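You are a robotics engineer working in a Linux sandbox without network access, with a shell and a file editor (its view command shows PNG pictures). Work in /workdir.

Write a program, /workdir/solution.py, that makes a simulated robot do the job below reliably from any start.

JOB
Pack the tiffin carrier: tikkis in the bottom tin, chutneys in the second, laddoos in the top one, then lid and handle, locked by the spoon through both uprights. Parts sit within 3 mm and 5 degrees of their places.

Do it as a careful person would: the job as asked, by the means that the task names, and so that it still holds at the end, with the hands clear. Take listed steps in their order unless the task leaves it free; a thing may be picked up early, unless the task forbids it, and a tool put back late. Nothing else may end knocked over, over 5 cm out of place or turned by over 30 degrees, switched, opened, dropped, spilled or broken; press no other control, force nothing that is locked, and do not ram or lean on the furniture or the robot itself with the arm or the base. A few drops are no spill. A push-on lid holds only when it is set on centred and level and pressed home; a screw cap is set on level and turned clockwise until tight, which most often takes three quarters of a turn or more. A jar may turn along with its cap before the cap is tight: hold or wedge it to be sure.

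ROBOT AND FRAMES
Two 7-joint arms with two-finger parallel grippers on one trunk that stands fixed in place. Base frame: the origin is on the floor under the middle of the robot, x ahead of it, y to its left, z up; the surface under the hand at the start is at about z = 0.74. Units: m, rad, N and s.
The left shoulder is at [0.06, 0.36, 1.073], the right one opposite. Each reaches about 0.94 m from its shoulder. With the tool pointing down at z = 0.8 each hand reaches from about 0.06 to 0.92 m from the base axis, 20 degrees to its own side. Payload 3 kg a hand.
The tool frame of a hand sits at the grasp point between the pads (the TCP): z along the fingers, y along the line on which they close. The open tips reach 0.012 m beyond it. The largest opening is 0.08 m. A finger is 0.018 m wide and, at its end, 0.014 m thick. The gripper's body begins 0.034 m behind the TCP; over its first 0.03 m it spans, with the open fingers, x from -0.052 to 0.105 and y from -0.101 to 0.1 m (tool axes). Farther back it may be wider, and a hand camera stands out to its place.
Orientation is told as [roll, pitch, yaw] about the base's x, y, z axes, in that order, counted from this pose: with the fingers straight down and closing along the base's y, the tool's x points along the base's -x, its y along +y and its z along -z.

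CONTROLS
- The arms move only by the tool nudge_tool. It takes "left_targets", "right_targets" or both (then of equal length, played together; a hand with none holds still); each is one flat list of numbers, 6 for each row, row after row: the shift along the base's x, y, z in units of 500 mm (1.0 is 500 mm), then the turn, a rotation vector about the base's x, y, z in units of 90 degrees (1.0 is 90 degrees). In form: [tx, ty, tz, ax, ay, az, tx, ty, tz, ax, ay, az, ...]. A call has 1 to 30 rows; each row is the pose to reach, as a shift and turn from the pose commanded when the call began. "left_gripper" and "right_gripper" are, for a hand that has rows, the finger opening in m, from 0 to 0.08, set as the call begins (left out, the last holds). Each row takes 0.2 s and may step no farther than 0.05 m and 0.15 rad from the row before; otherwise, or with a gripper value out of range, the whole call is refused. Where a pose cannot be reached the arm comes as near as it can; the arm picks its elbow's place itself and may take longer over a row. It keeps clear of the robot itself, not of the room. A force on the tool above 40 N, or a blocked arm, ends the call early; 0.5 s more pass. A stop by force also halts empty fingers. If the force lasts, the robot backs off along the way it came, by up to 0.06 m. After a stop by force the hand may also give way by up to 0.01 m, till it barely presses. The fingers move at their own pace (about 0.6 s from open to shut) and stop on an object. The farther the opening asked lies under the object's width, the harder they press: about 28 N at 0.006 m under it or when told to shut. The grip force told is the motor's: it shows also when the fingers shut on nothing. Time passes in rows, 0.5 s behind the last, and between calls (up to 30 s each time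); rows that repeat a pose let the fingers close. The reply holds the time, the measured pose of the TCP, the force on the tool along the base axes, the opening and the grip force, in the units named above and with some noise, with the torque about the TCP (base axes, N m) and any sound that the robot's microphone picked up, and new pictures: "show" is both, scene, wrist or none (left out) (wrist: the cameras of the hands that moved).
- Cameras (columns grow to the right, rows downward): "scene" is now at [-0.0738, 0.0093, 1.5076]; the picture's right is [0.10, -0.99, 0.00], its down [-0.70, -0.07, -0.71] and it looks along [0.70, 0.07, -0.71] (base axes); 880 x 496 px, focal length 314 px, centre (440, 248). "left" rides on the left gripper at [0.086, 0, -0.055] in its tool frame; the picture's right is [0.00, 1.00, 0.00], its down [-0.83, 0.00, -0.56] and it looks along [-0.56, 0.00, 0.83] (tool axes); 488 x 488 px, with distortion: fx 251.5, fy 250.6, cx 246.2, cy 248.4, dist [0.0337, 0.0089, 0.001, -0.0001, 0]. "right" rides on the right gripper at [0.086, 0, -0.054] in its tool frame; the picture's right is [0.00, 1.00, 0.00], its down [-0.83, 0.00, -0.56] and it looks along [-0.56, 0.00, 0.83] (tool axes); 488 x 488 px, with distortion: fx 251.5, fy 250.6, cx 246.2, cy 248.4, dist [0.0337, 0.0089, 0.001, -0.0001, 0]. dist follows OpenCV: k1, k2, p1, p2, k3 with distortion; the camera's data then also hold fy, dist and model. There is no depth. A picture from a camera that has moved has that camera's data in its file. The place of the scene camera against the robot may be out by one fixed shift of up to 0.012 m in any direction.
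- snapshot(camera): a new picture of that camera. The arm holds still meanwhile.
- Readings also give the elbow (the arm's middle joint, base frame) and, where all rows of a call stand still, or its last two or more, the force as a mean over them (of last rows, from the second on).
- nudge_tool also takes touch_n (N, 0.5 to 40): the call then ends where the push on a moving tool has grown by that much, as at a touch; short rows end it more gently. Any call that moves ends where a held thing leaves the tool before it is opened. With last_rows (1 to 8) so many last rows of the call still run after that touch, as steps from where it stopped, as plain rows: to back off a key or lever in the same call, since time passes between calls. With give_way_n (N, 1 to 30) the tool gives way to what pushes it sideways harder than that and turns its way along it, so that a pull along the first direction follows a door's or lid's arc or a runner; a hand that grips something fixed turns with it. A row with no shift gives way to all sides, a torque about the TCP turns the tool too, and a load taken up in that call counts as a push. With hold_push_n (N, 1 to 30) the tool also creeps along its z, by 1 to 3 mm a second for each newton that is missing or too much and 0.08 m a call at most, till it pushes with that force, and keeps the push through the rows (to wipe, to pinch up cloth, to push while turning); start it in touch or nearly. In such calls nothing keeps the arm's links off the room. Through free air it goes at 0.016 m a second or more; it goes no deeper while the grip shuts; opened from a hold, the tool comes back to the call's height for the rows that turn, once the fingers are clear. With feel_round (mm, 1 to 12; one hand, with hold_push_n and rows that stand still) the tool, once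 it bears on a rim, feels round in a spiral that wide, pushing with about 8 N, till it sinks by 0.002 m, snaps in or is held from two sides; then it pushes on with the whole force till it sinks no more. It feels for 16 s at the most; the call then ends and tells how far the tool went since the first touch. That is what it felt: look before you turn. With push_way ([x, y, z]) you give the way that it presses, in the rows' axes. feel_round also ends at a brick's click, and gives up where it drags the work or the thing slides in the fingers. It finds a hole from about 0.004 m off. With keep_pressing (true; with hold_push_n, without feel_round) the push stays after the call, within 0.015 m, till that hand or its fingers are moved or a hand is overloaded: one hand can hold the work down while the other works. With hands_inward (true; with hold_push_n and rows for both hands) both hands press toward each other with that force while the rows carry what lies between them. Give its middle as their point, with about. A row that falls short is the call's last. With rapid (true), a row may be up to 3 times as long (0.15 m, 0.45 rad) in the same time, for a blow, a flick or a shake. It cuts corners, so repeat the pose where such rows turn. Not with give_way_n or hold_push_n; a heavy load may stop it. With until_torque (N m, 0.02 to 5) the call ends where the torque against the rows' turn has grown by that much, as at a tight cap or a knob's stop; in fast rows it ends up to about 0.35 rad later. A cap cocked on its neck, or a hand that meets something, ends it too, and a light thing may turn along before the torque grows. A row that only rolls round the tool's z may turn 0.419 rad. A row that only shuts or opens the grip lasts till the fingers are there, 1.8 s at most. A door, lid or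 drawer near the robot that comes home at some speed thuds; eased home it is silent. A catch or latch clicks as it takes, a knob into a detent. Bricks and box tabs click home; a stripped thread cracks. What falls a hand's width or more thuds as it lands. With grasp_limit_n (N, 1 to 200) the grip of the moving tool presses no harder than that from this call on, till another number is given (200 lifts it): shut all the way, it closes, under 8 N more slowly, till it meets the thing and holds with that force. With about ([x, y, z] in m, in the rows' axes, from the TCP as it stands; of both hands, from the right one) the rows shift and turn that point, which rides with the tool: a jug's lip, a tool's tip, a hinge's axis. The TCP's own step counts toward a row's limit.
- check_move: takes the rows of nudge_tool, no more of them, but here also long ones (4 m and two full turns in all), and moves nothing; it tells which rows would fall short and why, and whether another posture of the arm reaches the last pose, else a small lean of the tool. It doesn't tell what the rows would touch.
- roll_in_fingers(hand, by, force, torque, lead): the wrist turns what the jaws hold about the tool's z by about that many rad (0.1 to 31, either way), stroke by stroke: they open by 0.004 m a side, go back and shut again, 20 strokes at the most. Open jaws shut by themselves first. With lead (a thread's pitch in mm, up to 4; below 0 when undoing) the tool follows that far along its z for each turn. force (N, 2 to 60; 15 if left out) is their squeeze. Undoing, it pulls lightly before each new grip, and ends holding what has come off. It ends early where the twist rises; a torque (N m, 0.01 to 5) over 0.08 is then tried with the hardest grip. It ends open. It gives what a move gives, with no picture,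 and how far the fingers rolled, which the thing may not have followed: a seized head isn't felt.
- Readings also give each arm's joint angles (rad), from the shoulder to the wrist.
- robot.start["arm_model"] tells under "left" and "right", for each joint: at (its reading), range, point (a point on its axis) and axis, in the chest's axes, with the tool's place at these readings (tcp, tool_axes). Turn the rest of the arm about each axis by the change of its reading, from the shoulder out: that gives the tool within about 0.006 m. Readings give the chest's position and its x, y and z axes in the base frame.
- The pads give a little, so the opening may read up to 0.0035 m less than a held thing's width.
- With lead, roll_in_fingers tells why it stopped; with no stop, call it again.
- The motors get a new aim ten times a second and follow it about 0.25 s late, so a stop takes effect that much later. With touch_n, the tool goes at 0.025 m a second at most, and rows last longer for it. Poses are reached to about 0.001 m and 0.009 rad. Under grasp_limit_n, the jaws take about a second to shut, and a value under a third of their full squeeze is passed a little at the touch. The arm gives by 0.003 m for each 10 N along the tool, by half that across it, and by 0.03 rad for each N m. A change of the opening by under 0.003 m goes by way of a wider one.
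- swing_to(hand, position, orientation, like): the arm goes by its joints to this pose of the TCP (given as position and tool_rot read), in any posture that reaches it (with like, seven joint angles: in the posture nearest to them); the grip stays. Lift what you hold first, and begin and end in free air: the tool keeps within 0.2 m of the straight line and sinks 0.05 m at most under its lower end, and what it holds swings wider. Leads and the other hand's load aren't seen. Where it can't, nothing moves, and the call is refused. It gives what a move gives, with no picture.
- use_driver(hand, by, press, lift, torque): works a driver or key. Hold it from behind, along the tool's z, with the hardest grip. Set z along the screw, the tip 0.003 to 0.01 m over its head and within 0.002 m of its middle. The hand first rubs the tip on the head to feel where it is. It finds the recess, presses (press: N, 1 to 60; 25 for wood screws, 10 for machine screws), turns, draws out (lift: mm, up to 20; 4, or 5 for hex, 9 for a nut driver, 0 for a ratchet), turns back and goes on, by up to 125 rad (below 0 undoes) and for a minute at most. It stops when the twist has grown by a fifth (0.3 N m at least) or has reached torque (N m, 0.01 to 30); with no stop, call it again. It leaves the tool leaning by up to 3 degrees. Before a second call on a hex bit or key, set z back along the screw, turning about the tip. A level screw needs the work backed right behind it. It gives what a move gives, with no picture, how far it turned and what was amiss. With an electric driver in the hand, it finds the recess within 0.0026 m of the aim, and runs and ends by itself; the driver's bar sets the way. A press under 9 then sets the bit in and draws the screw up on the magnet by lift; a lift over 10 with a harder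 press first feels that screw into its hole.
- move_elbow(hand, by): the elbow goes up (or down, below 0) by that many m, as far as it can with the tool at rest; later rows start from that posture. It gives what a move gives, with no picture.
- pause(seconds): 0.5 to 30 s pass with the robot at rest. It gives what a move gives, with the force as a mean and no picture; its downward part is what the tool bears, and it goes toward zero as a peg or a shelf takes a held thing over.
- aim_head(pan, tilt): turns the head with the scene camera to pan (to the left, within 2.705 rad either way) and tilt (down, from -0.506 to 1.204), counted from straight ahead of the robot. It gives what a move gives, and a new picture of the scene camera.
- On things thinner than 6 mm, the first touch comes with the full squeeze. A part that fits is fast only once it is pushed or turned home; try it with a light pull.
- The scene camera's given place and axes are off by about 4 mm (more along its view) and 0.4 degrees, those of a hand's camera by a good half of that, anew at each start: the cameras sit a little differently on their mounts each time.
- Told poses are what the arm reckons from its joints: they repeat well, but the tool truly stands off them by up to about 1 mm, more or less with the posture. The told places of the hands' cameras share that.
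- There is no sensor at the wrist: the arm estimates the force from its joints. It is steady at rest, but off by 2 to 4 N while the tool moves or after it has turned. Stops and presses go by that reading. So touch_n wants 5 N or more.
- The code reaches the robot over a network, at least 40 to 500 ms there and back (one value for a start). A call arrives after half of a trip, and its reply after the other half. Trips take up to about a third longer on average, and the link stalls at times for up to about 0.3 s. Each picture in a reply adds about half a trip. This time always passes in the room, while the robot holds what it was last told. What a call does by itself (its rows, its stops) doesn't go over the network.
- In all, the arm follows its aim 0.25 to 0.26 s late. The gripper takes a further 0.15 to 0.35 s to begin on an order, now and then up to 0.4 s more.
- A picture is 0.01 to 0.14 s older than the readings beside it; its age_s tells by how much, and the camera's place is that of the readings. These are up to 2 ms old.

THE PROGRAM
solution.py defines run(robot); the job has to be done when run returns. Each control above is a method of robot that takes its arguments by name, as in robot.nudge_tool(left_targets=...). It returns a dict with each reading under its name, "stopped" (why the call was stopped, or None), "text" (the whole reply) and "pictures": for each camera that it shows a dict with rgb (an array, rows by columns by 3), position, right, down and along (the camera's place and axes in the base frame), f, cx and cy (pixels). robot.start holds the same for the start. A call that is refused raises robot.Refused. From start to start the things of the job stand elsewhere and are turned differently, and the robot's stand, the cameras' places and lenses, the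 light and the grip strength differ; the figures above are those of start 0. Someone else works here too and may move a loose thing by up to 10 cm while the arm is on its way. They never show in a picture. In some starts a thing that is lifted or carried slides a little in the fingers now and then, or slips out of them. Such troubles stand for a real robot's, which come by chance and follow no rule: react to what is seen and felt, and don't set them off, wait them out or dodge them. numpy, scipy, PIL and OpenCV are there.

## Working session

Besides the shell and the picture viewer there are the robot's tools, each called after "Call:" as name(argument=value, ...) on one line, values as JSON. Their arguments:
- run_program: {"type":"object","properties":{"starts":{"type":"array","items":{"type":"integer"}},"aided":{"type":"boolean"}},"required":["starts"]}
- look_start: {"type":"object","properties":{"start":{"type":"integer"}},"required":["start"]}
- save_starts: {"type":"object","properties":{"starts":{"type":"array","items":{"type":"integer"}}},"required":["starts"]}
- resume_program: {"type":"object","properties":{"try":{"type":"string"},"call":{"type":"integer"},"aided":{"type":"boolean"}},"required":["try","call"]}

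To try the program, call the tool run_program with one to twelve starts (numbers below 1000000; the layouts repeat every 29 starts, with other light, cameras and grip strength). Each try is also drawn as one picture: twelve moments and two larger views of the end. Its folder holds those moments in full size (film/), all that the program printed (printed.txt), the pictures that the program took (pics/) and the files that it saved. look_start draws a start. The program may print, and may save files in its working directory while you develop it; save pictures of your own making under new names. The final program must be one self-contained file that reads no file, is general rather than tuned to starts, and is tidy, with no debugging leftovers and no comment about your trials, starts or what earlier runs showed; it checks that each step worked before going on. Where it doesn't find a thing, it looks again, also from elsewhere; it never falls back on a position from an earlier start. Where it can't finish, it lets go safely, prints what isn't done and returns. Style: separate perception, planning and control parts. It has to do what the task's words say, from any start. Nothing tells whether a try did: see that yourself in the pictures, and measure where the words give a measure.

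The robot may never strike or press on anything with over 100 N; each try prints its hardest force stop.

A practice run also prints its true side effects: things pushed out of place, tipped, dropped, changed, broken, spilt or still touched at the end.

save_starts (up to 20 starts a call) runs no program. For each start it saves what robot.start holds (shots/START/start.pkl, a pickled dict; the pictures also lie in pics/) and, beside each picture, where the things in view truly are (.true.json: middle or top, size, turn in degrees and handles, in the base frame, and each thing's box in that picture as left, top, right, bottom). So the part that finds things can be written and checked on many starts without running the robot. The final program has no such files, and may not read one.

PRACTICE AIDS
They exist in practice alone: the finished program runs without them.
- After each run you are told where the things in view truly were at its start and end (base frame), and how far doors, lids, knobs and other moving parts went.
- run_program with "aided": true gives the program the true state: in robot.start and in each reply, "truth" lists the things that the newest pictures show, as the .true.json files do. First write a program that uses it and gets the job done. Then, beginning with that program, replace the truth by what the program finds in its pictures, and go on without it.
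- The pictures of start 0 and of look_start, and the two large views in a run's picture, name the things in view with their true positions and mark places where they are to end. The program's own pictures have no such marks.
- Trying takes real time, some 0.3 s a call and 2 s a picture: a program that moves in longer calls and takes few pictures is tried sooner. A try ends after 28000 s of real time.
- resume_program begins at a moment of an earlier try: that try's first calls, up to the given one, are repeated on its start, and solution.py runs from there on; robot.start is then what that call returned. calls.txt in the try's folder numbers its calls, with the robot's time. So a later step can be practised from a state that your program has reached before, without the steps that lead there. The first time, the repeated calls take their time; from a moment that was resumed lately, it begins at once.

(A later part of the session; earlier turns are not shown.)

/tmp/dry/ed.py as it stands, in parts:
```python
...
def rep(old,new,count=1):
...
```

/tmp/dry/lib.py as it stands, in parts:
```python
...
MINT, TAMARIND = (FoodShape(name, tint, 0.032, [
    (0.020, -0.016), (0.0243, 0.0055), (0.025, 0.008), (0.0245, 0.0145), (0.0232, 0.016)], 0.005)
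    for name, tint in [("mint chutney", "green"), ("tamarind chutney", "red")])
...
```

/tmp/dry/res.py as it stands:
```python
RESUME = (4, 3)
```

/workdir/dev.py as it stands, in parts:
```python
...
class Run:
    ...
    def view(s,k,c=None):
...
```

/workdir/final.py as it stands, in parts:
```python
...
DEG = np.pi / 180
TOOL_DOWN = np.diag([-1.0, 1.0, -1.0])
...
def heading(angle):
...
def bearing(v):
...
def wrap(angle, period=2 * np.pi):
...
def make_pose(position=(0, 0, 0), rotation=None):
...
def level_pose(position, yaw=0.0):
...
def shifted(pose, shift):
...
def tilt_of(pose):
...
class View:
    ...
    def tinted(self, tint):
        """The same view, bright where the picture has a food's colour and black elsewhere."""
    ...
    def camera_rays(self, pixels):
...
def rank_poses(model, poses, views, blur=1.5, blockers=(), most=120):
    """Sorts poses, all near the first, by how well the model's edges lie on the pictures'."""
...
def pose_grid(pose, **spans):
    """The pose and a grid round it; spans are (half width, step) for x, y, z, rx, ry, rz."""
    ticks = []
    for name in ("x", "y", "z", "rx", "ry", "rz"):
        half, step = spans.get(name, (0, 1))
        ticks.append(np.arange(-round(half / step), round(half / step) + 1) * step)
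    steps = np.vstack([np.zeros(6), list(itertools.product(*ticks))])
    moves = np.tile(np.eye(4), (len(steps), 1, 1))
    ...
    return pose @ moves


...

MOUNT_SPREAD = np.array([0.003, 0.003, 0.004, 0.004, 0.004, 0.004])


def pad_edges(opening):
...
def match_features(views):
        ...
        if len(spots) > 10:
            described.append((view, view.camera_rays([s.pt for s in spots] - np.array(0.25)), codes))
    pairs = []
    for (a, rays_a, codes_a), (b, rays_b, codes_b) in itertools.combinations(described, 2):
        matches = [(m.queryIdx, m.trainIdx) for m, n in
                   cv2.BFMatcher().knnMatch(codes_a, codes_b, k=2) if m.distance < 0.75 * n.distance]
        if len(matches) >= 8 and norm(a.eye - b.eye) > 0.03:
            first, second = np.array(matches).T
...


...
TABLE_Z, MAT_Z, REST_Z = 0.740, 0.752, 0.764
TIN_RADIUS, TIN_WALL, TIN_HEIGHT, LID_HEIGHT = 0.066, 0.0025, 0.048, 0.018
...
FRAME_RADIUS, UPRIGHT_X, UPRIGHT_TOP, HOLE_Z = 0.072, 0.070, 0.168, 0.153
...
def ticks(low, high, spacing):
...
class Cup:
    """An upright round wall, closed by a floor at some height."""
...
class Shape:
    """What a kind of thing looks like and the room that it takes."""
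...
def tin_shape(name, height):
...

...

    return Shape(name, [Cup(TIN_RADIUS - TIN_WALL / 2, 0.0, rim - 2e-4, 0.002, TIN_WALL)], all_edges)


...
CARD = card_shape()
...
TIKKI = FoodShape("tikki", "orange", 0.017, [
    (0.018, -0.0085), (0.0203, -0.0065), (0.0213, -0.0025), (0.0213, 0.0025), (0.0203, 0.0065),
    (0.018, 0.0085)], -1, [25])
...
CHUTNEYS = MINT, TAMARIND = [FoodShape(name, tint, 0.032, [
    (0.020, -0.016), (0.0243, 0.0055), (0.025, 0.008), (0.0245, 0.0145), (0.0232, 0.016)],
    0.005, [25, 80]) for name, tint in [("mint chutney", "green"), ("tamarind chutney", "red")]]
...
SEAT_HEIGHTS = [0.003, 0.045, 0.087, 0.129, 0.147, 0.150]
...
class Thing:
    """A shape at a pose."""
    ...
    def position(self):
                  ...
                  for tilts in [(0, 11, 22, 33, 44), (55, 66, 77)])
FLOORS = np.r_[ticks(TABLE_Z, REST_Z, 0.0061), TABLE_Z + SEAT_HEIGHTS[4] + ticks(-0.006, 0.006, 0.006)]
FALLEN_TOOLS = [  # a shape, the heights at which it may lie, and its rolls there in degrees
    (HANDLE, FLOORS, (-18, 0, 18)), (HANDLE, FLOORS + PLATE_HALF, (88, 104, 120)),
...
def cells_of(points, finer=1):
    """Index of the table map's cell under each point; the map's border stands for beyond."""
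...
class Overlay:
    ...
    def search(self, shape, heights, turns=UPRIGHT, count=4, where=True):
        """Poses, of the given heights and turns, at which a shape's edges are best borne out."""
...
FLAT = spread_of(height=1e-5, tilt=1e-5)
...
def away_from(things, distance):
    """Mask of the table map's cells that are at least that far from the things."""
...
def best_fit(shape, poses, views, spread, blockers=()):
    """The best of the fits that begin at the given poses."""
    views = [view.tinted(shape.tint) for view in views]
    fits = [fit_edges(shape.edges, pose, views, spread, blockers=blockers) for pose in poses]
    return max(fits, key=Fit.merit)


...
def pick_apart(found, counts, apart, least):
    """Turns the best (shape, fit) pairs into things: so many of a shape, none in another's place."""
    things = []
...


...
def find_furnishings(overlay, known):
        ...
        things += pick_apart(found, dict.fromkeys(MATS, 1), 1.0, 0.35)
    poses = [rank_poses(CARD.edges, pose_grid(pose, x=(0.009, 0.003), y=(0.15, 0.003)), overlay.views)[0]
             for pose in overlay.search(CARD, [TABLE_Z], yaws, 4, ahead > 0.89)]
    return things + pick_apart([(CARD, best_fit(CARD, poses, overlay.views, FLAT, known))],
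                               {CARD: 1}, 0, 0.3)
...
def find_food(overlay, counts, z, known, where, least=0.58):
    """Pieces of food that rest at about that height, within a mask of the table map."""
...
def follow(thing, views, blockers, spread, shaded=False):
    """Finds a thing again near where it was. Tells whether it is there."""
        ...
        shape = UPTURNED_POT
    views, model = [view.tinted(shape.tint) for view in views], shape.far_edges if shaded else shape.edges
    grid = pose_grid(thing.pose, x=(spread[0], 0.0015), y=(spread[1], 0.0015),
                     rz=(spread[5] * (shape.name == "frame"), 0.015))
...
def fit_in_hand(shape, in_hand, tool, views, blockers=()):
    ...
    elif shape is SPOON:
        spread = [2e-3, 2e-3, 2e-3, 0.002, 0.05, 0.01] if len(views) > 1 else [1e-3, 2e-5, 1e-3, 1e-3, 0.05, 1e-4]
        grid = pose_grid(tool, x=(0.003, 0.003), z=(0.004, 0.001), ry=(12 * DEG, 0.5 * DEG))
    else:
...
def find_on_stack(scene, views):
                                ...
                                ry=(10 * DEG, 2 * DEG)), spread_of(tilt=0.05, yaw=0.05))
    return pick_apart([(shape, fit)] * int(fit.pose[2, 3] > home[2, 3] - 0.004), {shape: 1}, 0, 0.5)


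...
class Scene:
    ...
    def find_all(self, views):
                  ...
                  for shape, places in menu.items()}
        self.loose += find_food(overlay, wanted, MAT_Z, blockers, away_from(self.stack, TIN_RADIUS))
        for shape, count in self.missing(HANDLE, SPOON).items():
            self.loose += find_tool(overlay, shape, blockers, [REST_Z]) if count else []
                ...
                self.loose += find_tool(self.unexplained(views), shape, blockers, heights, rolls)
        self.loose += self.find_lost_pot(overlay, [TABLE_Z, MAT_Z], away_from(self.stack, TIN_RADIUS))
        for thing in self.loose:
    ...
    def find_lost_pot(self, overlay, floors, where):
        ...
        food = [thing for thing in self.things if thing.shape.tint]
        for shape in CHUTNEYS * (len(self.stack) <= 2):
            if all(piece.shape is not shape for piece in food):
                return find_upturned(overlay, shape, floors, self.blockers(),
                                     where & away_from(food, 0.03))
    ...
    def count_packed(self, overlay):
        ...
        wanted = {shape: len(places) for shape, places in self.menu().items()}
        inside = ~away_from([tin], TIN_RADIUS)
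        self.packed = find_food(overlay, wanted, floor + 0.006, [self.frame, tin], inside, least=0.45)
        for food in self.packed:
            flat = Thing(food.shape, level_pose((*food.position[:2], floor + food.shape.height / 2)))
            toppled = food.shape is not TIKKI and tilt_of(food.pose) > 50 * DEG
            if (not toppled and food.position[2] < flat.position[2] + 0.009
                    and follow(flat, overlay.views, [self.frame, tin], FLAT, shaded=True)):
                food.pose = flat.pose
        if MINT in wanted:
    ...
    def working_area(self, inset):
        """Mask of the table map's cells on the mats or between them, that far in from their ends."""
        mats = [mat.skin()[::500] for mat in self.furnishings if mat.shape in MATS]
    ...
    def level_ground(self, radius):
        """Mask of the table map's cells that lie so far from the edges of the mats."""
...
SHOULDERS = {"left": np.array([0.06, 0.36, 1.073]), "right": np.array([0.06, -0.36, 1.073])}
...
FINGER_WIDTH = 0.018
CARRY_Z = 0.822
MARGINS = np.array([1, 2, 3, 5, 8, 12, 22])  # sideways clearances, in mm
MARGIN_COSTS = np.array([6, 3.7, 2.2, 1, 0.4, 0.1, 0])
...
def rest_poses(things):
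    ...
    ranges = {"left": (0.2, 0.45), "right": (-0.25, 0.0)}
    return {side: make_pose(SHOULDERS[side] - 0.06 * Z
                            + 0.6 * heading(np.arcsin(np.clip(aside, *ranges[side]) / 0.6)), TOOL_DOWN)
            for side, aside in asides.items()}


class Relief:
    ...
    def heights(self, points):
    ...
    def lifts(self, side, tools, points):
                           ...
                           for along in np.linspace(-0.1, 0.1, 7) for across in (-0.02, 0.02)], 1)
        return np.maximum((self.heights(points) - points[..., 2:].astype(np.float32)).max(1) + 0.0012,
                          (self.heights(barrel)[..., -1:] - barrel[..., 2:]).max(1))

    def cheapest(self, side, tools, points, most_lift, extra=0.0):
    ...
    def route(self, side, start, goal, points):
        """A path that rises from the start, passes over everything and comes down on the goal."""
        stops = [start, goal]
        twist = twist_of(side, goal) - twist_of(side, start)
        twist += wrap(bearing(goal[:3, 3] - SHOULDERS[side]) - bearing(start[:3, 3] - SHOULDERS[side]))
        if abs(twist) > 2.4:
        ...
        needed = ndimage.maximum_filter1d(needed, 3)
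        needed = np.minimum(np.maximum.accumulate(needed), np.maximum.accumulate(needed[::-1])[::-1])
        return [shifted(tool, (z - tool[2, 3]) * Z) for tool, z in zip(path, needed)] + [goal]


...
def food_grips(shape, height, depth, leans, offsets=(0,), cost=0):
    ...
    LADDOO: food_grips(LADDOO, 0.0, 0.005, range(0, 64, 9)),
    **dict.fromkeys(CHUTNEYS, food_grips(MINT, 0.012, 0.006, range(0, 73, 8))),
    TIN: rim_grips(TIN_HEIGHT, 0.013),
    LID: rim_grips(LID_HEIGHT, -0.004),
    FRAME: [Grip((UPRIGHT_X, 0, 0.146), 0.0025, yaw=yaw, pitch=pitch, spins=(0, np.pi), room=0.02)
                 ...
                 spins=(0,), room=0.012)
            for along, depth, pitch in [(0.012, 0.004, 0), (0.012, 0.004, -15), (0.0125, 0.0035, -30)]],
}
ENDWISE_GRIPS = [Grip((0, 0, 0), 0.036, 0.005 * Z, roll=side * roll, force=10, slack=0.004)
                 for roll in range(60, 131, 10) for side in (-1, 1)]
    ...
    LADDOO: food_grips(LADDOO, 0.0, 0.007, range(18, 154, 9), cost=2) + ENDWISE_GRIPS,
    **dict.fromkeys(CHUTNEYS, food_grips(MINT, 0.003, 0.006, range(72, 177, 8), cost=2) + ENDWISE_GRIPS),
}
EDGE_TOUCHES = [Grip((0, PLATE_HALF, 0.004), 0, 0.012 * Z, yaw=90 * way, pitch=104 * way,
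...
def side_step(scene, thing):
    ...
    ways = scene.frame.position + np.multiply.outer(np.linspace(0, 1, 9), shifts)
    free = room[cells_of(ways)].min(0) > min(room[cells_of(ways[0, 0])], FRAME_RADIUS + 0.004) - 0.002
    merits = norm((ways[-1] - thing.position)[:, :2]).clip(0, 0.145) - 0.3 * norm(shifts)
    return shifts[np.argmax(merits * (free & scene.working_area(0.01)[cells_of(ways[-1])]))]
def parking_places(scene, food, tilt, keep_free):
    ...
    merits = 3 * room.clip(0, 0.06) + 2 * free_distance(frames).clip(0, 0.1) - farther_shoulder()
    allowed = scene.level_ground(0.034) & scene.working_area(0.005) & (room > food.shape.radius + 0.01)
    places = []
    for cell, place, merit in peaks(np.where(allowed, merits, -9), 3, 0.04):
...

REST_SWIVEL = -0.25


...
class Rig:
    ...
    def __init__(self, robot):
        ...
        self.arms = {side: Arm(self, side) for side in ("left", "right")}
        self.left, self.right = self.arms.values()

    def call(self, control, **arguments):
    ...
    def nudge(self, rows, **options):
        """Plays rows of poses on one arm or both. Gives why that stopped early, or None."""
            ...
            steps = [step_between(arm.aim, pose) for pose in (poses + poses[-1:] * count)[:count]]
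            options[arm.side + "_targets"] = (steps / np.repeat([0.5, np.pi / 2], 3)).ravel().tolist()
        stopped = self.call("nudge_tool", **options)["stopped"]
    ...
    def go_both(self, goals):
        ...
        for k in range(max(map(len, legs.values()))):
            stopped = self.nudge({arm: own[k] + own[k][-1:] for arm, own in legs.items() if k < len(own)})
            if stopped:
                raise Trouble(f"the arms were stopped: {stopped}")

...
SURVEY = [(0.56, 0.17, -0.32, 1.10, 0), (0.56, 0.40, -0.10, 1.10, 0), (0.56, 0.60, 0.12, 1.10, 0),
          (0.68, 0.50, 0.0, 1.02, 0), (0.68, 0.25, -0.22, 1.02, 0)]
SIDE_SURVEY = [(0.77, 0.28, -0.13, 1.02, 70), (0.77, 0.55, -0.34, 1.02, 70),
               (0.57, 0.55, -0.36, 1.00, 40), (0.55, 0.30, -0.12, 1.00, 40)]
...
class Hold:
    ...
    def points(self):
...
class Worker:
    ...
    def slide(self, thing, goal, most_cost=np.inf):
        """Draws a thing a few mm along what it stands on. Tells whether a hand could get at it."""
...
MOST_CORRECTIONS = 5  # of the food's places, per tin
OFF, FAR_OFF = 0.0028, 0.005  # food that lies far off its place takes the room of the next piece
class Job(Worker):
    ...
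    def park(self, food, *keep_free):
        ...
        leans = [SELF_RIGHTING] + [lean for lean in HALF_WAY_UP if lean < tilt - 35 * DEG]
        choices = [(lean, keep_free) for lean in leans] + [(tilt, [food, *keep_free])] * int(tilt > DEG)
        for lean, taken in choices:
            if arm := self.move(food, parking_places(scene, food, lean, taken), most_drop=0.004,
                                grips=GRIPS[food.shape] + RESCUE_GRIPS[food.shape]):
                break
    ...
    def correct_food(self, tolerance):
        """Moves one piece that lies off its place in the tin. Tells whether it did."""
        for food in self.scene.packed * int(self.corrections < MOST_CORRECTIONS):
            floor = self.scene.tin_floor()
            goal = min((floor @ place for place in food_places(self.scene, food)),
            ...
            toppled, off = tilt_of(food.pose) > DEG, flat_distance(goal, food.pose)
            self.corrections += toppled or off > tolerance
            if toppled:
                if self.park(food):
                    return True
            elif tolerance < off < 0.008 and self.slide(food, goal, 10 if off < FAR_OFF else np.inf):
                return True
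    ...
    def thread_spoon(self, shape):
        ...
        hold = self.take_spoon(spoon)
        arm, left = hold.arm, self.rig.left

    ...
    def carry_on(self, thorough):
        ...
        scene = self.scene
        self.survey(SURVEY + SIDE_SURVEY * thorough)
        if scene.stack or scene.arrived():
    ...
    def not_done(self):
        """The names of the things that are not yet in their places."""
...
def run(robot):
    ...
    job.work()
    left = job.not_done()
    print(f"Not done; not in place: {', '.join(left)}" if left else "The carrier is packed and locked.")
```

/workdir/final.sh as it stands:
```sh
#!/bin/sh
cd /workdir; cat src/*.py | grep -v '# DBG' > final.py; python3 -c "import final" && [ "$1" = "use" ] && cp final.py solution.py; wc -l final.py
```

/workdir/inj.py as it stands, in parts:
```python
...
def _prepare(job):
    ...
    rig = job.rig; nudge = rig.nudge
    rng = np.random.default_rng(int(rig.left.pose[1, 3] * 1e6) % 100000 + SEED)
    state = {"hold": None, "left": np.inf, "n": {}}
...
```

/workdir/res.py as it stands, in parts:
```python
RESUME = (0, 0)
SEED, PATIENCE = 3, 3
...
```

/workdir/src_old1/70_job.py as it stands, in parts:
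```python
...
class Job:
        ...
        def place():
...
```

```bash
cd /workdir && cat > e_tidy.py <<'E'
from ed import *
rep('''            described.append((view, view.camera_rays([s.pt for s in spots] - np.array(0.25)), codes))
''','''            pixels = np.array([spot.pt for spot in spots]) - SIFT_OFFSET
            described.append((view, view.camera_rays(pixels), codes))
''')
rep('''MOUNT_SPREAD = np.array([0.003, 0.003, 0.004, 0.004, 0.004, 0.004])
''','''MOUNT_SPREAD = np.array([0.003, 0.003, 0.004, 0.004, 0.004, 0.004])
SIFT_OFFSET = 0.25  # pixels by which OpenCV's key points lie too far right and down
''')
rep('''        matches = [(m.queryIdx, m.trainIdx) for m, n in
                   cv2.BFMatcher().knnMatch(codes_a, codes_b, k=2) if m.distance < 0.75 * n.distance]
''','''        matches = [(best.queryIdx, best.trainIdx)
                   for best, rival in cv2.BFMatcher().knnMatch(codes_a, codes_b, k=2)
                   if best.distance < 0.75 * rival.distance]
''')
rep('''    return Shape(name, [Cup(TIN_RADIUS - TIN_WALL / 2, 0.0, rim - 2e-4, 0.002, TIN_WALL)], all_edges)
''','''    body = Cup(TIN_RADIUS - TIN_WALL / 2, 0.0, rim - 2e-4, 0.002, TIN_WALL)
    return Shape(name, [body], all_edges)
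''')
rep('''FLOORS = np.r_[ticks(TABLE_Z, REST_Z, 0.0061), TABLE_Z + SEAT_HEIGHTS[4] + ticks(-0.006, 0.006, 0.006)]
''','''FLOORS = np.r_[ticks(TABLE_Z, REST_Z, 0.0061),  # the table, the mats and their rests
               TABLE_Z + SEAT_HEIGHTS[4] + ticks(-0.006, 0.006, 0.006)]  # the lid
''')
rep('''"""Turns the best (shape, fit) pairs into things: so many of a shape, none in another's place."""''',
    '''"""Makes things of the best (shape, fit) pairs: so many of a shape, and all apart."""''')
rep('''    poses = [rank_poses(CARD.edges, pose_grid(pose, x=(0.009, 0.003), y=(0.15, 0.003)), overlay.views)[0]
             for pose in overlay.search(CARD, [TABLE_Z], yaws, 4, ahead > 0.89)]
''','''    grids = [pose_grid(pose, x=(0.009, 0.003), y=(0.15, 0.003))
             for pose in overlay.search(CARD, [TABLE_Z], yaws, 4, ahead > 0.89)]
    poses = [rank_poses(CARD.edges, grid, overlay.views)[0] for grid in grids]
''')
rep('''    views, model = [view.tinted(shape.tint) for view in views], shape.far_edges if shaded else shape.edges
''','''    views = [view.tinted(shape.tint) for view in views]
    model = shape.far_edges if shaded else shape.edges
''')
rep('''        spread = [2e-3, 2e-3, 2e-3, 0.002, 0.05, 0.01] if len(views) > 1 else [1e-3, 2e-5, 1e-3, 1e-3, 0.05, 1e-4]
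''','''        spread = ([2e-3, 2e-3, 2e-3, 0.002, 0.05, 0.01] if len(views) > 1
                  else [1e-3, 2e-5, 1e-3, 1e-3, 0.05, 1e-4])
''')
rep('''        self.loose += find_food(overlay, wanted, MAT_Z, blockers, away_from(self.stack, TIN_RADIUS))
''','''        outside = away_from(self.stack, TIN_RADIUS)
        self.loose += find_food(overlay, wanted, MAT_Z, blockers, outside)
''')
rep('''[TABLE_Z, MAT_Z], away_from(self.stack, TIN_RADIUS))''','''[TABLE_Z, MAT_Z], outside)''')
rep('''        inside = ~away_from([tin], TIN_RADIUS)
        self.packed = find_food(overlay, wanted, floor + 0.006, [self.frame, tin], inside, least=0.45)
        for food in self.packed:
            flat = Thing(food.shape, level_pose((*food.position[:2], floor + food.shape.height / 2)))
            toppled = food.shape is not TIKKI and tilt_of(food.pose) > 50 * DEG
            if (not toppled and food.position[2] < flat.position[2] + 0.009
                    and follow(flat, overlay.views, [self.frame, tin], FLAT, shaded=True)):
''','''        inside, walls = ~away_from([tin], TIN_RADIUS), [self.frame, tin]
        self.packed = find_food(overlay, wanted, floor + 0.006, walls, inside, least=0.45)
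        for food in self.packed:
            resting_z = floor + food.shape.height / 2
            flat = Thing(food.shape, level_pose((*food.position[:2], resting_z)))
            toppled = food.shape is not TIKKI and tilt_of(food.pose) > 50 * DEG
            if (not toppled and food.position[2] < resting_z + 0.009
                    and follow(flat, overlay.views, walls, FLAT, shaded=True)):
''')
rep('''"""Mask of the table map's cells on the mats or between them, that far in from their ends."""''',
    '''"""Mask of the map's cells on the mats or between them, that far in from their ends."""''')
rep('''    return {side: make_pose(SHOULDERS[side] - 0.06 * Z
                            + 0.6 * heading(np.arcsin(np.clip(aside, *ranges[side]) / 0.6)), TOOL_DOWN)
            for side, aside in asides.items()}
''','''    angles = {side: np.arcsin(np.clip(asides[side], *ranges[side]) / REST_REACH) for side in asides}
    return {side: make_pose(SHOULDERS[side] - 0.06 * Z + REST_REACH * heading(angle), TOOL_DOWN)
            for side, angle in angles.items()}
''')
rep('''CARRY_Z = 0.822
''','''CARRY_Z, REST_REACH = 0.822, 0.6
''')
rep('''        return np.maximum((self.heights(points) - points[..., 2:].astype(np.float32)).max(1) + 0.0012,
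                          (self.heights(barrel)[..., -1:] - barrel[..., 2:]).max(1))
''','''        for_hand = (self.heights(points) - points[..., 2:].astype(np.float32)).max(1) + 0.0012
        for_wrist = (self.heights(barrel)[..., -1:] - barrel[..., 2:]).max(1)
        return np.maximum(for_hand, for_wrist)
''')
rep('''        stops = [start, goal]
''','''        stops, shoulder = [start, goal], SHOULDERS[side]
''')
rep('''wrap(bearing(goal[:3, 3] - SHOULDERS[side]) - bearing(start[:3, 3] - SHOULDERS[side]))''','''wrap(bearing(goal[:3, 3] - shoulder) - bearing(start[:3, 3] - shoulder))''')
rep('''        needed = np.minimum(np.maximum.accumulate(needed), np.maximum.accumulate(needed[::-1])[::-1])
        return [shifted(tool, (z - tool[2, 3]) * Z) for tool, z in zip(path, needed)] + [goal]
''','''        arch = np.minimum(np.maximum.accumulate(needed), np.maximum.accumulate(needed[::-1])[::-1])
        return [shifted(tool, (z - tool[2, 3]) * Z) for tool, z in zip(path, arch)] + [goal]
''')
rep('''            for along, depth, pitch in [(0.012, 0.004, 0), (0.012, 0.004, -15), (0.0125, 0.0035, -30)]],
''','''            for along, depth, pitch in [(0.012, 0.004, 0), (0.012, 0.004, -15),
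                                        (0.0125, 0.0035, -30)]],
''')
rep('''    **dict.fromkeys(CHUTNEYS, food_grips(MINT, 0.003, 0.006, range(72, 177, 8), cost=2) + ENDWISE_GRIPS),
''','''    **dict.fromkeys(CHUTNEYS,
                    food_grips(MINT, 0.003, 0.006, range(72, 177, 8), cost=2) + ENDWISE_GRIPS),
''')
rep('''    free = room[cells_of(ways)].min(0) > min(room[cells_of(ways[0, 0])], FRAME_RADIUS + 0.004) - 0.002
''','''    least_room = min(room[cells_of(ways[0, 0])], FRAME_RADIUS + 0.004) - 0.002
    free = room[cells_of(ways)].min(0) > least_room
''')
rep('''    allowed = scene.level_ground(0.034) & scene.working_area(0.005) & (room > food.shape.radius + 0.01)
''','''    allowed = (scene.level_ground(0.034) & scene.working_area(0.005)
               & (room > food.shape.radius + 0.01))
''')
rep('''(steps / np.repeat([0.5, np.pi / 2], 3)).ravel().tolist()''','''(steps / ROW_UNITS).ravel().tolist()''')
rep('''REST_SWIVEL = -0.25
''','''ROW_UNITS = np.repeat([0.5, np.pi / 2], 3)
REST_SWIVEL = -0.25
''')
rep('''            stopped = self.nudge({arm: own[k] + own[k][-1:] for arm, own in legs.items() if k < len(own)})
            if stopped:
''','''            rows = {arm: own[k] + own[k][-1:] for arm, own in legs.items() if k < len(own)}
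            if stopped := self.nudge(rows):
''')
rep('''        choices = [(lean, keep_free) for lean in leans] + [(tilt, [food, *keep_free])] * int(tilt > DEG)
''','''        choices = [(lean, keep_free) for lean in leans]
        if tilt > DEG:
            choices.append((tilt, [food, *keep_free]))
''')
rep('''            self.corrections += toppled or off > tolerance
''','''            most_cost = 10 if off < FAR_OFF else np.inf
            self.corrections += toppled or off > tolerance
''')
rep('''self.slide(food, goal, 10 if off < FAR_OFF else np.inf):''','''self.slide(food, goal, most_cost):''')
rep('''        for food in self.scene.packed * int(self.corrections < MOST_CORRECTIONS):
''','''        if self.corrections >= MOST_CORRECTIONS:
            return False
        for food in self.scene.packed:
''')
rep('''    left = job.not_done()
    print(f"Not done; not in place: {', '.join(left)}" if left else "The carrier is packed and locked.")
''','''    if left := job.not_done():
        print(f"Not done; not in place: {', '.join(left)}")
    else:
        print("The carrier is packed and locked.")
''')
rep('''    ticks = []
    for name in''','''    axes = []
    for name in''')
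rep('''        ticks.append(np.arange''','''        axes.append(np.arange''')
rep('''itertools.product(*ticks)''','''itertools.product(*axes)''')
rep('''    return pick_apart([(shape, fit)] * int(fit.pose[2, 3] > home[2, 3] - 0.004), {shape: 1}, 0, 0.5)
''','''    if fit.pose[2, 3] < home[2, 3] - 0.004:
        return []
    return pick_apart([(shape, fit)], {shape: 1}, 0, 0.5)
''')
rep('''        for shape in CHUTNEYS * (len(self.stack) <= 2):
            if all(piece.shape is not shape for piece in food):
''','''        for shape in CHUTNEYS:
            if len(self.stack) <= 2 and all(piece.shape is not shape for piece in food):
''')
rep('''        self.left, self.right = self.arms.values()
''','')
rep('''hold.arm, self.rig.left''','''hold.arm, self.rig.arms["left"]''')
rep('''SURVEY + SIDE_SURVEY * thorough''','''SURVEY + SIDE_SURVEY if thorough else SURVEY''')
E
python3 e_tidy.py && sed -i 's/rig.left.pose/rig.arms["left"].pose/' inj.py && ./final.sh use; grep -n '.\{101,\}' final.py; python3 unused.py; grep -n 'rig\.\(left\|right\)' *.py | grep -v '^e_\|^e[0-9]' | head; sed -n 228,245p src/20_camera.py; grep -n '#' final.py | grep -v '^[0-9]*:# ===' 
```

```text
2499 final.py
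def run
name far_edges 631
default distinct lever
default __init__ wall
exp.py:3:    rng = np.random.default_rng(int(self.rig.left.pose[1, 3] * 1e6) % 100000)
lib.py:2361:        arm, left = hold.arm, self.rig.left
t_survey.py:4:        print(rig.play({rig.left:[make_pose([x,yl,z],TOOL_DOWN)],rig.right:[make_pose([x,yr,z],TOOL_DOWN)]}),rig.left.pose[:3,3],rig.right.pose[:3,3])
x2.py:23:    l, r = rig.left, rig.right
    points = edges[:, :3]
    pixels, normals = view.normals(points, edges[:, 3:6])
    offsets, weights = view.find_edges(pixels, normals, edges[:, 6], reach)
    moved = view.project(points + 1e-5 * np.eye(3)[:, None]) - pixels
    slopes = (moved * normals).sum(-1).T / 1e-5
    return offsets, weights, np.c_[slopes, np.cross(points - origin, slopes)]


def robust_step(offsets, weights, slopes, scale, away, stiffness):
    """The step that best explains the offsets, held back by a prior."""
    step = np.zeros(slopes.shape[1])
    for _ in range(6):
        trust = weights / (1 + ((offsets - slopes @ step) / scale) ** 2) ** 2
        information = slopes.T @ (slopes * trust[:, None]) + stiffness
        step = np.linalg.solve(information, slopes.T @ (trust * offsets) - stiffness @ away)
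    return step


20:# Geometry
112:# Perception: cameras
115:HAND_SILHOUETTE = [  # boxes in the tool frame: x, y beyond the finger's face, z
302:# Perception: fitting edge models
304:# A set of edges is an array with a row per point: position, tangent and sign.
305:# With sign 1 the picture is brighter to the left of the tangent, with -1 to
306:# its right; 0 leaves it open.
427:# Perception: calibrating a hand camera's mount
431:SIFT_OFFSET = 0.25  # pixels by which OpenCV's key points lie too far right and down
520:# Perception: the shapes of the things
522:# Food has its origin in its middle, everything else in the middle of its
523:# underside. The uprights, the handle and the spoon lie along their x.
777:MENU = [{TIKKI: 0.024 * SQUARE},  # per tin: its food, and the food's places as the card shows them
801:# Perception: finding the things
810:FLOORS = np.r_[ticks(TABLE_Z, REST_Z, 0.0061),  # the table, the mats and their rests
811:               TABLE_Z + SEAT_HEIGHTS[4] + ticks(-0.006, 0.006, 0.006)]  # the lid
812:FALLEN_TOOLS = [  # a shape, the heights at which it may lie, and its rolls there in degrees
1140:        self.stack = []  # the parts that are known to sit in the frame
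1141:        self.packed = []  # the food in the top tin
1317:# Planning: room and reach
1325:MARGINS = np.array([1, 2, 3, 5, 8, 12, 22])  # sideways clearances, in mm
1347:    tapered(0.005, *[(z, -0.054, -0.028, -0.018, 0.018) for z in (-0.043, -0.082)]),  # drive
1348:    tapered(0.005, *[(z, 0.071, 0.109, -0.023, 0.023) for z in (-0.046, -0.082)]),  # camera
1349:    tapered(0.005, *[(z, 0.028, 0.075, -0.012, 0.012) for z in (-0.066, -0.09)]),  # its stalk
1350:    tapered(0.005, *[(z, -0.040, 0.040, 0.02, 0.089) for z in (-0.110, -0.145)]),  # wrist's bulge
1469:# Planning: grips
1518:RESCUE_GRIPS = {  # for food that lies deep in a tin, in a tight place or toppled
1525:                     spins=(0, np.pi), room=0) for way in (-1, 1)]  # on a toppled handle's plate
1576:# Planning: places
1579:SELF_RIGHTING = 15 * DEG  # food that is let go with this tilt falls upright
1580:HALF_WAY_UP = 65 * DEG, 105 * DEG  # food that lies head down is turned to such a tilt first
1709:# Control
1792:        self.aim = self.pose  # the commanded pose, which rows count from
1880:# Control: looking, taking and putting down
1883:# Per stop: x, the left hand's y, the right hand's y, z, and how many degrees the hands turn in.
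1897:        self.way_back = []  # tool poses to pass before the thing is free to be lifted
1933:        self.shunned = []  # tool poses at which something went wrong
1996:        if plan.raised > 0.0055:  # a thing that lies so flat is pinched with the tips on the ground
2066:# The job
2069:MOST_SETBACKS = 7  # in a row, without any progress between them
2070:MOST_CORRECTIONS = 5  # of the food's places, per tin
2071:OFF, FAR_OFF = 0.0028, 0.005  # food that lies far off its place takes the room of the next piece
2086:    # ---- checking the carrier
2121:    # ---- the frame, the tins and the lid
2179:    # ---- the food
2299:    # ---- the handle and the spoon
2436:    # ---- the whole
```

```bash
cd /workdir && ./build.sh rec.py res.py && cat tt.sh sm.sh fd.py
```

```text
#!/bin/sh
n=$(printf %03d $1)
for d in /workdir/runs/${n}_start${2:-*}; do echo "$(basename $d): $(grep -E 'Trouble' $d/printed.txt | grep -v 'practice drop' | sed -E 's/Trouble: (the )?//' | cut -c1-${W:-64} | tr '\n' '|')"; done
#!/bin/sh
# summary of a run: takes, troubles, slides
n=$(printf %03d $1)
for d in /workdir/runs/${n}_start${2:-*}; do echo "== $(basename $d)"; grep -E "take |Trouble|slide|Not done|Traceback|feel" $d/printed.txt | sed -E 's/ chutney//; s/take ([a-z]{3})[a-z]* (.)[a-z]* cost ([0-9.]*) lean ([0-9]*) raised [0-9.]* drop ([0-9]*)\.[0-9]*/\1 \2 c\3 l\4 d\5/; s/ d0$//; s/ l0$//; s/(feel \[[^]]*\]).*/\1/; s/  */ /g' | tr '\n' '|'; echo; done
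"""true places of the food in the carrier, in the frame's axes, whenever they change"""
import sys
from dev import *
def food(R,final=False):
    fr=None; known=[]; out=[]; tins={}
    for k,(n,kw,rep) in enumerate(R.log):
        T=rep.get('truth') or []
        for t in T:
            if t['name']=='tiffin frame': fr=level_pose((*t['centre'][:2],0.74),t['yaw']*DEG)
        if fr is None: continue
        for t in T:
            p=apply(inverse(fr),t['centre'])*1e3
            if t['name']=='tiffin tin' and norm(p[:2])<6: tins[round((p[2]-27)/42)]=p
        for t in T:
            lv={'fried tikki':(0,8.5),'mint chutney':(1,16),'tamarind chutney':(1,16),'laddoo':(2,16.5)}.get(t['name'])
            if not lv: continue
            p=apply(inverse(fr),t['centre'])*1e3-(0,0,6+42*lv[0]+lv[1]); p[:2]-=tins.get(lv[0],np.zeros(3))[:2]
            if norm(p[:2])>60 or p[2]>3.5: continue
            o=[o for o in known if o[0]==t['name'] and norm(o[1]-p)<15]
            if o and norm(o[0][1]-p)<1.7: continue
            if o: o[0][1]=p; o[0][2].append(f"{k}:{p[0]:.0f},{p[1]:.0f}"+(f" t{t['tilt']}" if t['tilt']>2 else ''))
            else: known.append([t['name'],p,[f"{k}:{p[0]:.0f},{p[1]:.0f}"+(f" t{t['tilt']}" if t['tilt']>2 else '')]])
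    return ' | '.join(o[0].split()[-1 if 'tikki' in o[0] else 0][:3]+' '+' > '.join(o[2][-1:] if final else o[2]) for o in known)
if __name__=='__main__':
    for r in sys.argv[1:]: print(r,food(Run(r,cal=False)))
```

Call:
run_program(starts=[85,101,107,113,119,125])

```text
start 85: the program ran to its end; ended at 816 s after 419 calls; force stops 0; side effects: none; picture: runs/037_start85/film.png
truly, at the start (base frame, m): tiffin frame middle [0.834, 0.054, 0.824], turned 76.0 degrees; tiffin tin middle [0.626, 0.27, 0.776], turned -95.0 degrees; tiffin tin middle [0.636, 0.498, 0.776], turned 80.0 degrees; tiffin tin middle [0.79, 0.255, 0.776], turned -95.0 degrees; shallow tiffin lid middle [0.839, 0.443, 0.761], turned -35.0 degrees; fried tikki middle [0.554, -0.028, 0.748], turned 109.0 degrees; laddoo middle [0.675, 0.019, 0.758], turned -20.0 degrees; fried tikki middle [0.593, -0.178, 0.76], turned -42.0 degrees; laddoo middle [0.666, -0.181, 0.768], turned -92.0 degrees; fried tikki middle [0.558, -0.267, 0.76], turned -144.0 degrees; laddoo middle [0.663, -0.257, 0.768], turned -92.0 degrees; fried tikki middle [0.555, -0.357, 0.76], turned 135.0 degrees; laddoo middle [0.66, -0.333, 0.768], turned -92.0 degrees; mint chutney middle [0.748, -0.094, 0.768], turned -92.0 degrees; tamarind chutney middle [0.83, -0.097, 0.768], turned -92.0 degrees; carrying handle middle [0.745, -0.267, 0.787], turned -92.0 degrees
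truly, at the end (base frame, m): tiffin frame middle [0.643, 0.061, 0.824], turned 90.0 degrees; tiffin tin middle [0.644, 0.061, 0.851], turned -140.0 degrees; tiffin tin middle [0.644, 0.061, 0.767], turned -5.0 degrees; tiffin tin middle [0.644, 0.061, 0.809], turned -162.0 degrees; shallow tiffin lid middle [0.643, 0.062, 0.878], turned -32.0 degrees; carrying handle middle [0.644, 0.061, 0.91], turned -90.0 degrees; locking spoon middle [0.644, 0.037, 0.889], turned -90.0 degrees; food board middle [0.711, -0.22, 0.752], turned -92.0 degrees; tin board middle [0.716, 0.345, 0.746], turned -95.0 degrees
1.    1.2 -19.4   2.3] 0.71 599
[409] seated? spoon [-13.6  -0.7   1. ] 1.1
[418] follow handle [-0.1  0.1  0.1  1.  -6.3 -0. ] 0.63 913
[418] follow frame [-0.8 -0.6 -0.5  1.2 -0.1  1.2] 0.46 338
[418] on stack spoon [ 0.8 -0.7 -1.3 -0.1 10.4  1.2] 0.66 493
[419] The carrier is packed and locked.

start 101: the program ran to its end; ended at 796 s after 404 calls; force stops 0; side effects: none; picture: runs/037_start101/film.png
truly, at the start (base frame, m): tiffin frame middle [0.665, 0.171, 0.824], turned -158.0 degrees; tiffin tin middle [0.641, 0.368, 0.776], turned -91.0 degrees; tiffin tin middle [0.605, 0.534, 0.776], turned 105.0 degrees; tiffin tin middle [0.86, 0.353, 0.776], turned -178.0 degrees; shallow tiffin lid middle [0.87, 0.554, 0.761], turned 107.0 degrees; fried tikki middle [0.62, -0.017, 0.76], turned -90.0 degrees; laddoo middle [0.693, -0.017, 0.768], turned -90.0 degrees; fried tikki middle [0.615, -0.083, 0.76], turned -119.0 degrees; laddoo middle [0.693, -0.093, 0.768], turned -90.0 degrees; fried tikki middle [0.621, -0.169, 0.76], turned 10.0 degrees; laddoo middle [0.688, -0.182, 0.768], turned -165.0 degrees; fried tikki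 middle [0.621, -0.245, 0.76], turned 60.0 degrees; laddoo middle [0.694, -0.245, 0.768], turned -90.0 degrees; mint chutney middle [0.779, -0.047, 0.768], turned -12.0 degrees; tamarind chutney middle [0.853, 0.11, 0.756], turned 70.0 degrees; carrying handle middle [0.776, -0.175, 0.787], turned -90.0 degrees
truly, at the end (base frame, m): tiffin frame middle [0.61, 0.121, 0.824], turned -90.0 degrees; tiffin tin middle [0.61, 0.121, 0.767], turned 178.0 degrees; tiffin tin middle [0.611, 0.121, 0.809], turned 18.0 degrees; tiffin tin middle [0.61, 0.121, 0.851], turned 179.0 degrees; shallow tiffin lid middle [0.61, 0.121, 0.878], turned 115.0 degrees; carrying handle middle [0.61, 0.121, 0.91], turned -90.0 degrees; locking spoon middle [0.61, 0.097, 0.889], turned -90.0 degrees; food board middle [0.74, -0.131, 0.752], turned -90.0 degrees
 1.2   1.1 -17.4  -6.1] 0.7 600
[394] seated? spoon [-13.    0.    1.2] 1.0
[403] follow handle [ 0.1 -0.1 -0.  -0.1 -1.2  0.5] 0.64 913
[403] follow frame [ 0.  -0.  -0.3  0.4 -0.2 -0.9] 0.46 332
[403] on stack spoon [ 0.5  0.1 -0.8  0.4  8.4 -2.2] 0.69 544
[404] The carrier is packed and locked.

start 107: the program ran to its end; ended at 934 s after 428 calls; force stops 0; side effects: none; picture: runs/037_start107/film.png
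truly, at the start (base frame, m): tiffin frame middle [0.78, 0.065, 0.824], turned 20.0 degrees; tiffin tin middle [0.614, 0.265, 0.776], turned -92.0 degrees; tiffin tin middle [0.601, 0.486, 0.776], turned 62.0 degrees; tiffin tin middle [0.779, 0.26, 0.776], turned -92.0 degrees; shallow tiffin lid middle [0.828, 0.503, 0.76], turned 44.0 degrees; fried tikki middle [0.57, -0.04, 0.756], turned -24.0 degrees; laddoo middle [0.664, -0.106, 0.768], turned -94.0 degrees; fried tikki middle [0.559, -0.177, 0.76], turned -95.0 degrees; laddoo middle [0.635, -0.19, 0.768], turned -169.0 degrees; fried tikki middle [0.581, -0.254, 0.76], turned 6.0 degrees; laddoo middle [0.654, -0.258, 0.768], turned -94.0 degrees; fried tikki middle [0.576, -0.329, 0.76], turned 56.0 degrees; laddoo middle [0.649, -0.334, 0.768], turned -94.0 degrees; mint chutney middle [0.743, -0.097, 0.768], turned -94.0 degrees; tamarind chutney middle [0.829, -0.088, 0.768], turned 103.0 degrees; carrying handle middle [0.735, -0.27, 0.787], turned -94.0 degrees
truly, at the end (base frame, m): tiffin frame middle [0.598, 0.088, 0.824], turned -90.0 degrees; tiffin tin middle [0.598, 0.088, 0.851], turned -104.0 degrees; tiffin tin middle [0.599, 0.089, 0.767], turned -22.0 degrees; tiffin tin middle [0.599, 0.088, 0.809], turned -158.0 degrees; shallow tiffin lid middle [0.597, 0.088, 0.878], turned 44.0 degrees; carrying handle middle [0.598, 0.089, 0.91], turned -90.0 degrees; locking spoon middle [0.597, 0.065, 0.889], turned -90.0 degrees; food board middle [0.703, -0.223, 0.752], turned -94.0 degrees; tin board middle [0.699, 0.345, 0.746], turned -92.0 degrees
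 0.   -3.8  -3.8] 0.62 591
[418] seated? spoon [-13.4   0.9  -0.9] 0.2
[427] follow handle [-0.   0.  -0.1 -1.3  5.4 -0.9] 0.64 915
[427] follow frame [ -0.6  -0.8  -0.7   0.7  -0.  -11.2] 0.42 338
[427] on stack spoon [ 0.6  0.  -1.   0.4  3.5  6.2] 0.6 604
[428] The carrier is packed and locked.

start 113: the program ran to its end; ended at 961 s after 505 calls; force stops 0; side effects: none; picture: runs/037_start113/film.png
truly, at the start (base frame, m): tiffin frame middle [0.746, 0.111, 0.824], turned -93.0 degrees; tiffin tin middle [0.633, 0.308, 0.776], turned -90.0 degrees; tiffin tin middle [0.651, 0.558, 0.774], turned -179.0 degrees; tiffin tin middle [0.798, 0.308, 0.776], turned -90.0 degrees; shallow tiffin lid middle [0.841, 0.486, 0.761], turned 169.0 degrees; fried tikki middle [0.586, 0.044, 0.748], turned 3.0 degrees; laddoo middle [0.63, -0.067, 0.768], turned 84.0 degrees; fried tikki middle [0.565, -0.118, 0.76], turned 62.0 degrees; laddoo middle [0.663, -0.13, 0.768], turned -90.0 degrees; fried tikki middle [0.536, -0.203, 0.755], turned 68.0 degrees; laddoo middle [0.65, -0.183, 0.768], turned 15.0 degrees; fried tikki middle [0.564, -0.298, 0.76], turned -116.0 degrees; laddoo middle [0.632, -0.301, 0.768], turned -158.0 degrees; mint chutney middle [0.743, -0.04, 0.768], turned -90.0 degrees; tamarind chutney middle [0.854, -0.017, 0.768], turned -57.0 degrees; carrying handle middle [0.744, -0.213, 0.787], turned -90.0 degrees
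truly, at the end (base frame, m): tiffin frame middle [0.608, 0.085, 0.824], turned -91.0 degrees; tiffin tin middle [0.609, 0.085, 0.851], turned -127.0 degrees; tiffin tin middle [0.61, 0.085, 0.767], turned 92.0 degrees; tiffin tin middle [0.609, 0.085, 0.809], turned -150.0 degrees; shallow tiffin lid middle [0.608, 0.085, 0.878], turned 177.0 degrees; carrying handle middle [0.608, 0.084, 0.91], turned -91.0 degrees; locking spoon middle [0.607, 0.061, 0.889], turned -92.0 degrees; food board middle [0.71, -0.168, 0.752], turned -90.0 degrees; tin board middle [0.715, 0.39, 0.746], turned -90.0 degrees
0.7   0.1  -4.8  -4.6] 0.58 605
[494] seated? spoon [-12.    0.7  -0.7] 0.3
[503] follow handle [ 0.1 -0.5 -0.  -8.6  3.6 -3.4] 0.59 909
[503] follow frame [-0.4 -0.1 -0.5  0.8 -0.2  8.8] 0.43 332
[503] on stack spoon [ 0.8  2.2 -0.2 -0.4 -2.8 -4.6] 0.58 606
[505] The carrier is packed and locked.

start 119: the program ran to its end; ended at 799 s after 413 calls; force stops 0; side effects: none; picture: runs/037_start119/film.png
truly, at the start (base frame, m): tiffin frame middle [0.716, 0.119, 0.824], turned -74.0 degrees; tiffin tin middle [0.64, 0.307, 0.776], turned -85.0 degrees; tiffin tin middle [0.6, 0.506, 0.776], turned -42.0 degrees; tiffin tin middle [0.804, 0.321, 0.776], turned -85.0 degrees; shallow tiffin lid middle [0.843, 0.524, 0.761], turned -124.0 degrees; fried tikki middle [0.592, -0.016, 0.76], turned -42.0 degrees; laddoo middle [0.668, -0.046, 0.768], turned -90.0 degrees; fried tikki middle [0.535, -0.105, 0.748], turned -146.0 degrees; laddoo middle [0.668, -0.122, 0.768], turned -90.0 degrees; fried tikki middle [0.606, -0.162, 0.76], turned 16.0 degrees; laddoo middle [0.668, -0.198, 0.768], turned -90.0 degrees; fried tikki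 middle [0.548, -0.268, 0.756], turned -28.0 degrees; laddoo middle [0.673, -0.255, 0.768], turned -104.0 degrees; mint chutney middle [0.762, -0.058, 0.768], turned 178.0 degrees; tamarind chutney middle [0.86, -0.001, 0.768], turned 137.0 degrees; carrying handle middle [0.75, -0.205, 0.787], turned -90.0 degrees
truly, at the end (base frame, m): tiffin frame middle [0.608, 0.115, 0.824], turned -90.0 degrees; tiffin tin middle [0.609, 0.114, 0.851], turned -112.0 degrees; tiffin tin middle [0.608, 0.115, 0.767], turned -129.0 degrees; tiffin tin middle [0.608, 0.114, 0.809], turned -151.0 degrees; shallow tiffin lid middle [0.609, 0.114, 0.878], turned -100.0 degrees; carrying handle middle [0.609, 0.115, 0.91], turned -90.0 degrees; locking spoon middle [0.609, 0.09, 0.889], turned -90.0 degrees; food board middle [0.715, -0.16, 0.752], turned -90.0 degrees
1.   -1.3 -17.2   8.8] 0.65 568
[403] seated? spoon [-14.5  -0.7   1. ] 1.0
[412] follow handle [-0.1 -0.2  0.4  1.7  0.5 -1.3] 0.66 916
[412] follow frame [-0.7 -0.7 -0.6  0.8 -0.2  8.7] 0.48 335
[412] on stack spoon [ 0.7 -0.2 -0.1  0.6  3.5 -1.4] 0.66 607
[413] The carrier is packed and locked.

start 125: the program ran to its end; ended at 897 s after 458 calls; force stops 0; side effects: none; picture: runs/037_start125/film.png
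truly, at the start (base frame, m): tiffin frame middle [0.694, 0.122, 0.824], turned -87.0 degrees; tiffin tin middle [0.634, 0.321, 0.776], turned -92.0 degrees; tiffin tin middle [0.622, 0.508, 0.776], turned 73.0 degrees; tiffin tin middle [0.799, 0.315, 0.776], turned -92.0 degrees; shallow tiffin lid middle [0.805, 0.532, 0.761], turned 97.0 degrees; fried tikki middle [0.587, 0.011, 0.757], turned -123.0 degrees; laddoo middle [0.661, -0.055, 0.768], turned 126.0 degrees; fried tikki middle [0.6, -0.125, 0.76], turned -39.0 degrees; laddoo middle [0.673, -0.124, 0.768], turned -89.0 degrees; fried tikki middle [0.556, -0.221, 0.757], turned -62.0 degrees; laddoo middle [0.681, -0.188, 0.768], turned -155.0 degrees; fried tikki middle [0.603, -0.314, 0.76], turned 127.0 degrees; laddoo middle [0.67, -0.301, 0.768], turned 114.0 degrees; mint chutney middle [0.75, -0.032, 0.768], turned -89.0 degrees; tamarind chutney middle [0.843, -0.011, 0.768], turned 132.0 degrees; carrying handle middle [0.757, -0.205, 0.787], turned -89.0 degrees
truly, at the end (base frame, m): tiffin frame middle [0.619, 0.138, 0.824], turned -90.0 degrees; tiffin tin middle [0.62, 0.138, 0.851], turned 157.0 degrees; tiffin tin middle [0.62, 0.138, 0.809], turned -15.0 degrees; tiffin tin middle [0.62, 0.138, 0.767], turned -162.0 degrees; shallow tiffin lid middle [0.62, 0.138, 0.878], turned 73.0 degrees; carrying handle middle [0.619, 0.139, 0.91], turned -90.0 degrees; locking spoon middle [0.619, 0.114, 0.889], turned -90.0 degrees; food board middle [0.721, -0.161, 0.752], turned -89.0 degrees
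2.  -16.6  -2.1] 0.68 592
[448] seated? spoon [-13.7   0.6   1.4] 1.0
[457] follow handle [-0.2  0.1  0.5  3.   0.5 -1.4] 0.64 904
[457] follow frame [ -0.6  -1.    0.1  -0.2   0.1 -10.2] 0.45 335
[457] on stack spoon [-0.  -0.1  0.2  0.1  3.4 10.8] 0.68 589
[458] The carrier is packed and locked.
```

```bash
cd /workdir; W=100 ./tt.sh 37; for d in runs/037_*; do echo $d; grep -E "packed \[" $d/printed.txt | awk '{k=$3; a[k]=$0} END{for(k in a) if (k!="[]") print a[k]}' | sed "s/ chutney//g; s/'//g" | cut -c1-220; done
```

```text
037_start101: 
037_start107: [76] tikki is not where it was|
037_start113: [59] left arm was stopped in row 9 (left hand): the held thing left the tool; the commanded pose is |[432] spoon is not in the fingers|
037_start119: 
037_start125: [236] tin is not where it was|
037_start85: [51] frame is not where it was|
runs/037_start101
[300] packed [(laddoo, [23.4, -22.7, 16.5], 0), (laddoo, [-22.3, -23.7, 16.5], 0), (laddoo, [22.8, 23.2, 16.5], 0), (laddoo, [-23.3, 22.8, 16.5], 0)]
[132] packed [(tikki, [-24.0, -24.1, 8.5], 0), (tikki, [24.4, 23.3, 8.5], 0), (tikki, [-23.9, 23.9, 8.5], 0), (tikki, [23.4, -24.7, 8.5], 0)]
[208] packed [(mint, [28.6, -0.4, 16.0], 0), (tamarind, [-29.8, -1.5, 16.0], 0)]
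runs/037_start107
[321] packed [(laddoo, [-22.5, -22.7, 16.5], 0), (laddoo, [23.1, 23.4, 16.5], 0), (laddoo, [23.0, -23.7, 16.5], 0), (laddoo, [-23.7, 22.9, 16.5], 0)]
[229] packed [(tamarind, [-29.5, -0.2, 16.0], 0), (mint, [34.0, -2.1, 16.0], 0)]
[168] packed [(tikki, [-24.8, -24.5, 8.5], 0), (tikki, [-24.2, 25.5, 8.5], 0), (tikki, [24.3, -25.3, 8.5], 0), (tikki, [23.7, 22.6, 8.5], 0)]
runs/037_start113
[363] packed [(laddoo, [-22.8, -23.9, 16.5], 0), (laddoo, [-22.6, 23.9, 16.5], 0), (laddoo, [23.2, 22.7, 16.5], 0), (laddoo, [23.0, -23.7, 16.5], 0)]
[193] packed [(tikki, [-24.3, -25.0, 8.5], 0), (tikki, [23.4, 23.8, 8.5], 0), (tikki, [-25.7, 23.3, 8.5], 0), (tikki, [24.0, -23.4, 8.5], 0)]
[272] packed [(mint, [29.5, -0.8, 16.0], 0), (tamarind, [-30.8, -0.6, 16.0], 0)]
runs/037_start119
[308] packed [(laddoo, [23.4, -23.5, 16.5], 0), (laddoo, [-22.7, -23.8, 16.5], 0), (laddoo, [-22.8, 22.9, 16.5], 0), (laddoo, [22.8, 22.8, 16.5], 0)]
[142] packed [(tikki, [25.3, 23.9, 8.5], 0), (tikki, [23.9, -24.5, 8.5], 0), (tikki, [-23.0, 23.3, 8.5], 0), (tikki, [-24.8, -24.2, 8.5], 0)]
[217] packed [(mint, [29.6, -1.4, 16.0], 0), (tamarind, [-29.3, -0.2, 16.0], 0)]
runs/037_start125
[354] packed [(laddoo, [-23.0, -22.6, 16.5], 0), (laddoo, [23.3, -23.2, 16.5], 0), (laddoo, [22.8, 23.3, 16.5], 0), (laddoo, [-23.9, 23.5, 16.5], 0)]
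[159] packed [(tikki, [-25.1, -21.8, 8.5], 0), (tikki, [23.0, 24.9, 8.5], 0), (tikki, [-24.4, 23.6, 8.5], 0), (tikki, [24.2, -22.8, 8.5], 0)]
[232] packed [(mint, [29.2, -1.6, 16.0], 0), (tamarind, [-29.8, -0.1, 16.0], 0)]
runs/037_start85
[314] packed [(laddoo, [23.2, -23.2, 16.5], 0), (laddoo, [23.0, 22.7, 16.5], 0), (laddoo, [-22.6, 23.0, 16.5], 0), (laddoo, [-22.2, -23.7, 16.5], 0)]
[164] packed [(tikki, [25.0, 23.1, 8.5], 0), (tikki, [-23.3, 23.2, 8.5], 0), (tikki, [-24.1, -25.1, 8.5], 0), (tikki, [24.8, -24.7, 8.5], 0)]
[223] packed [(mint, [29.7, -0.5, 16.0], 0), (tamarind, [-28.9, -0.4, 16.0], 0)]
```

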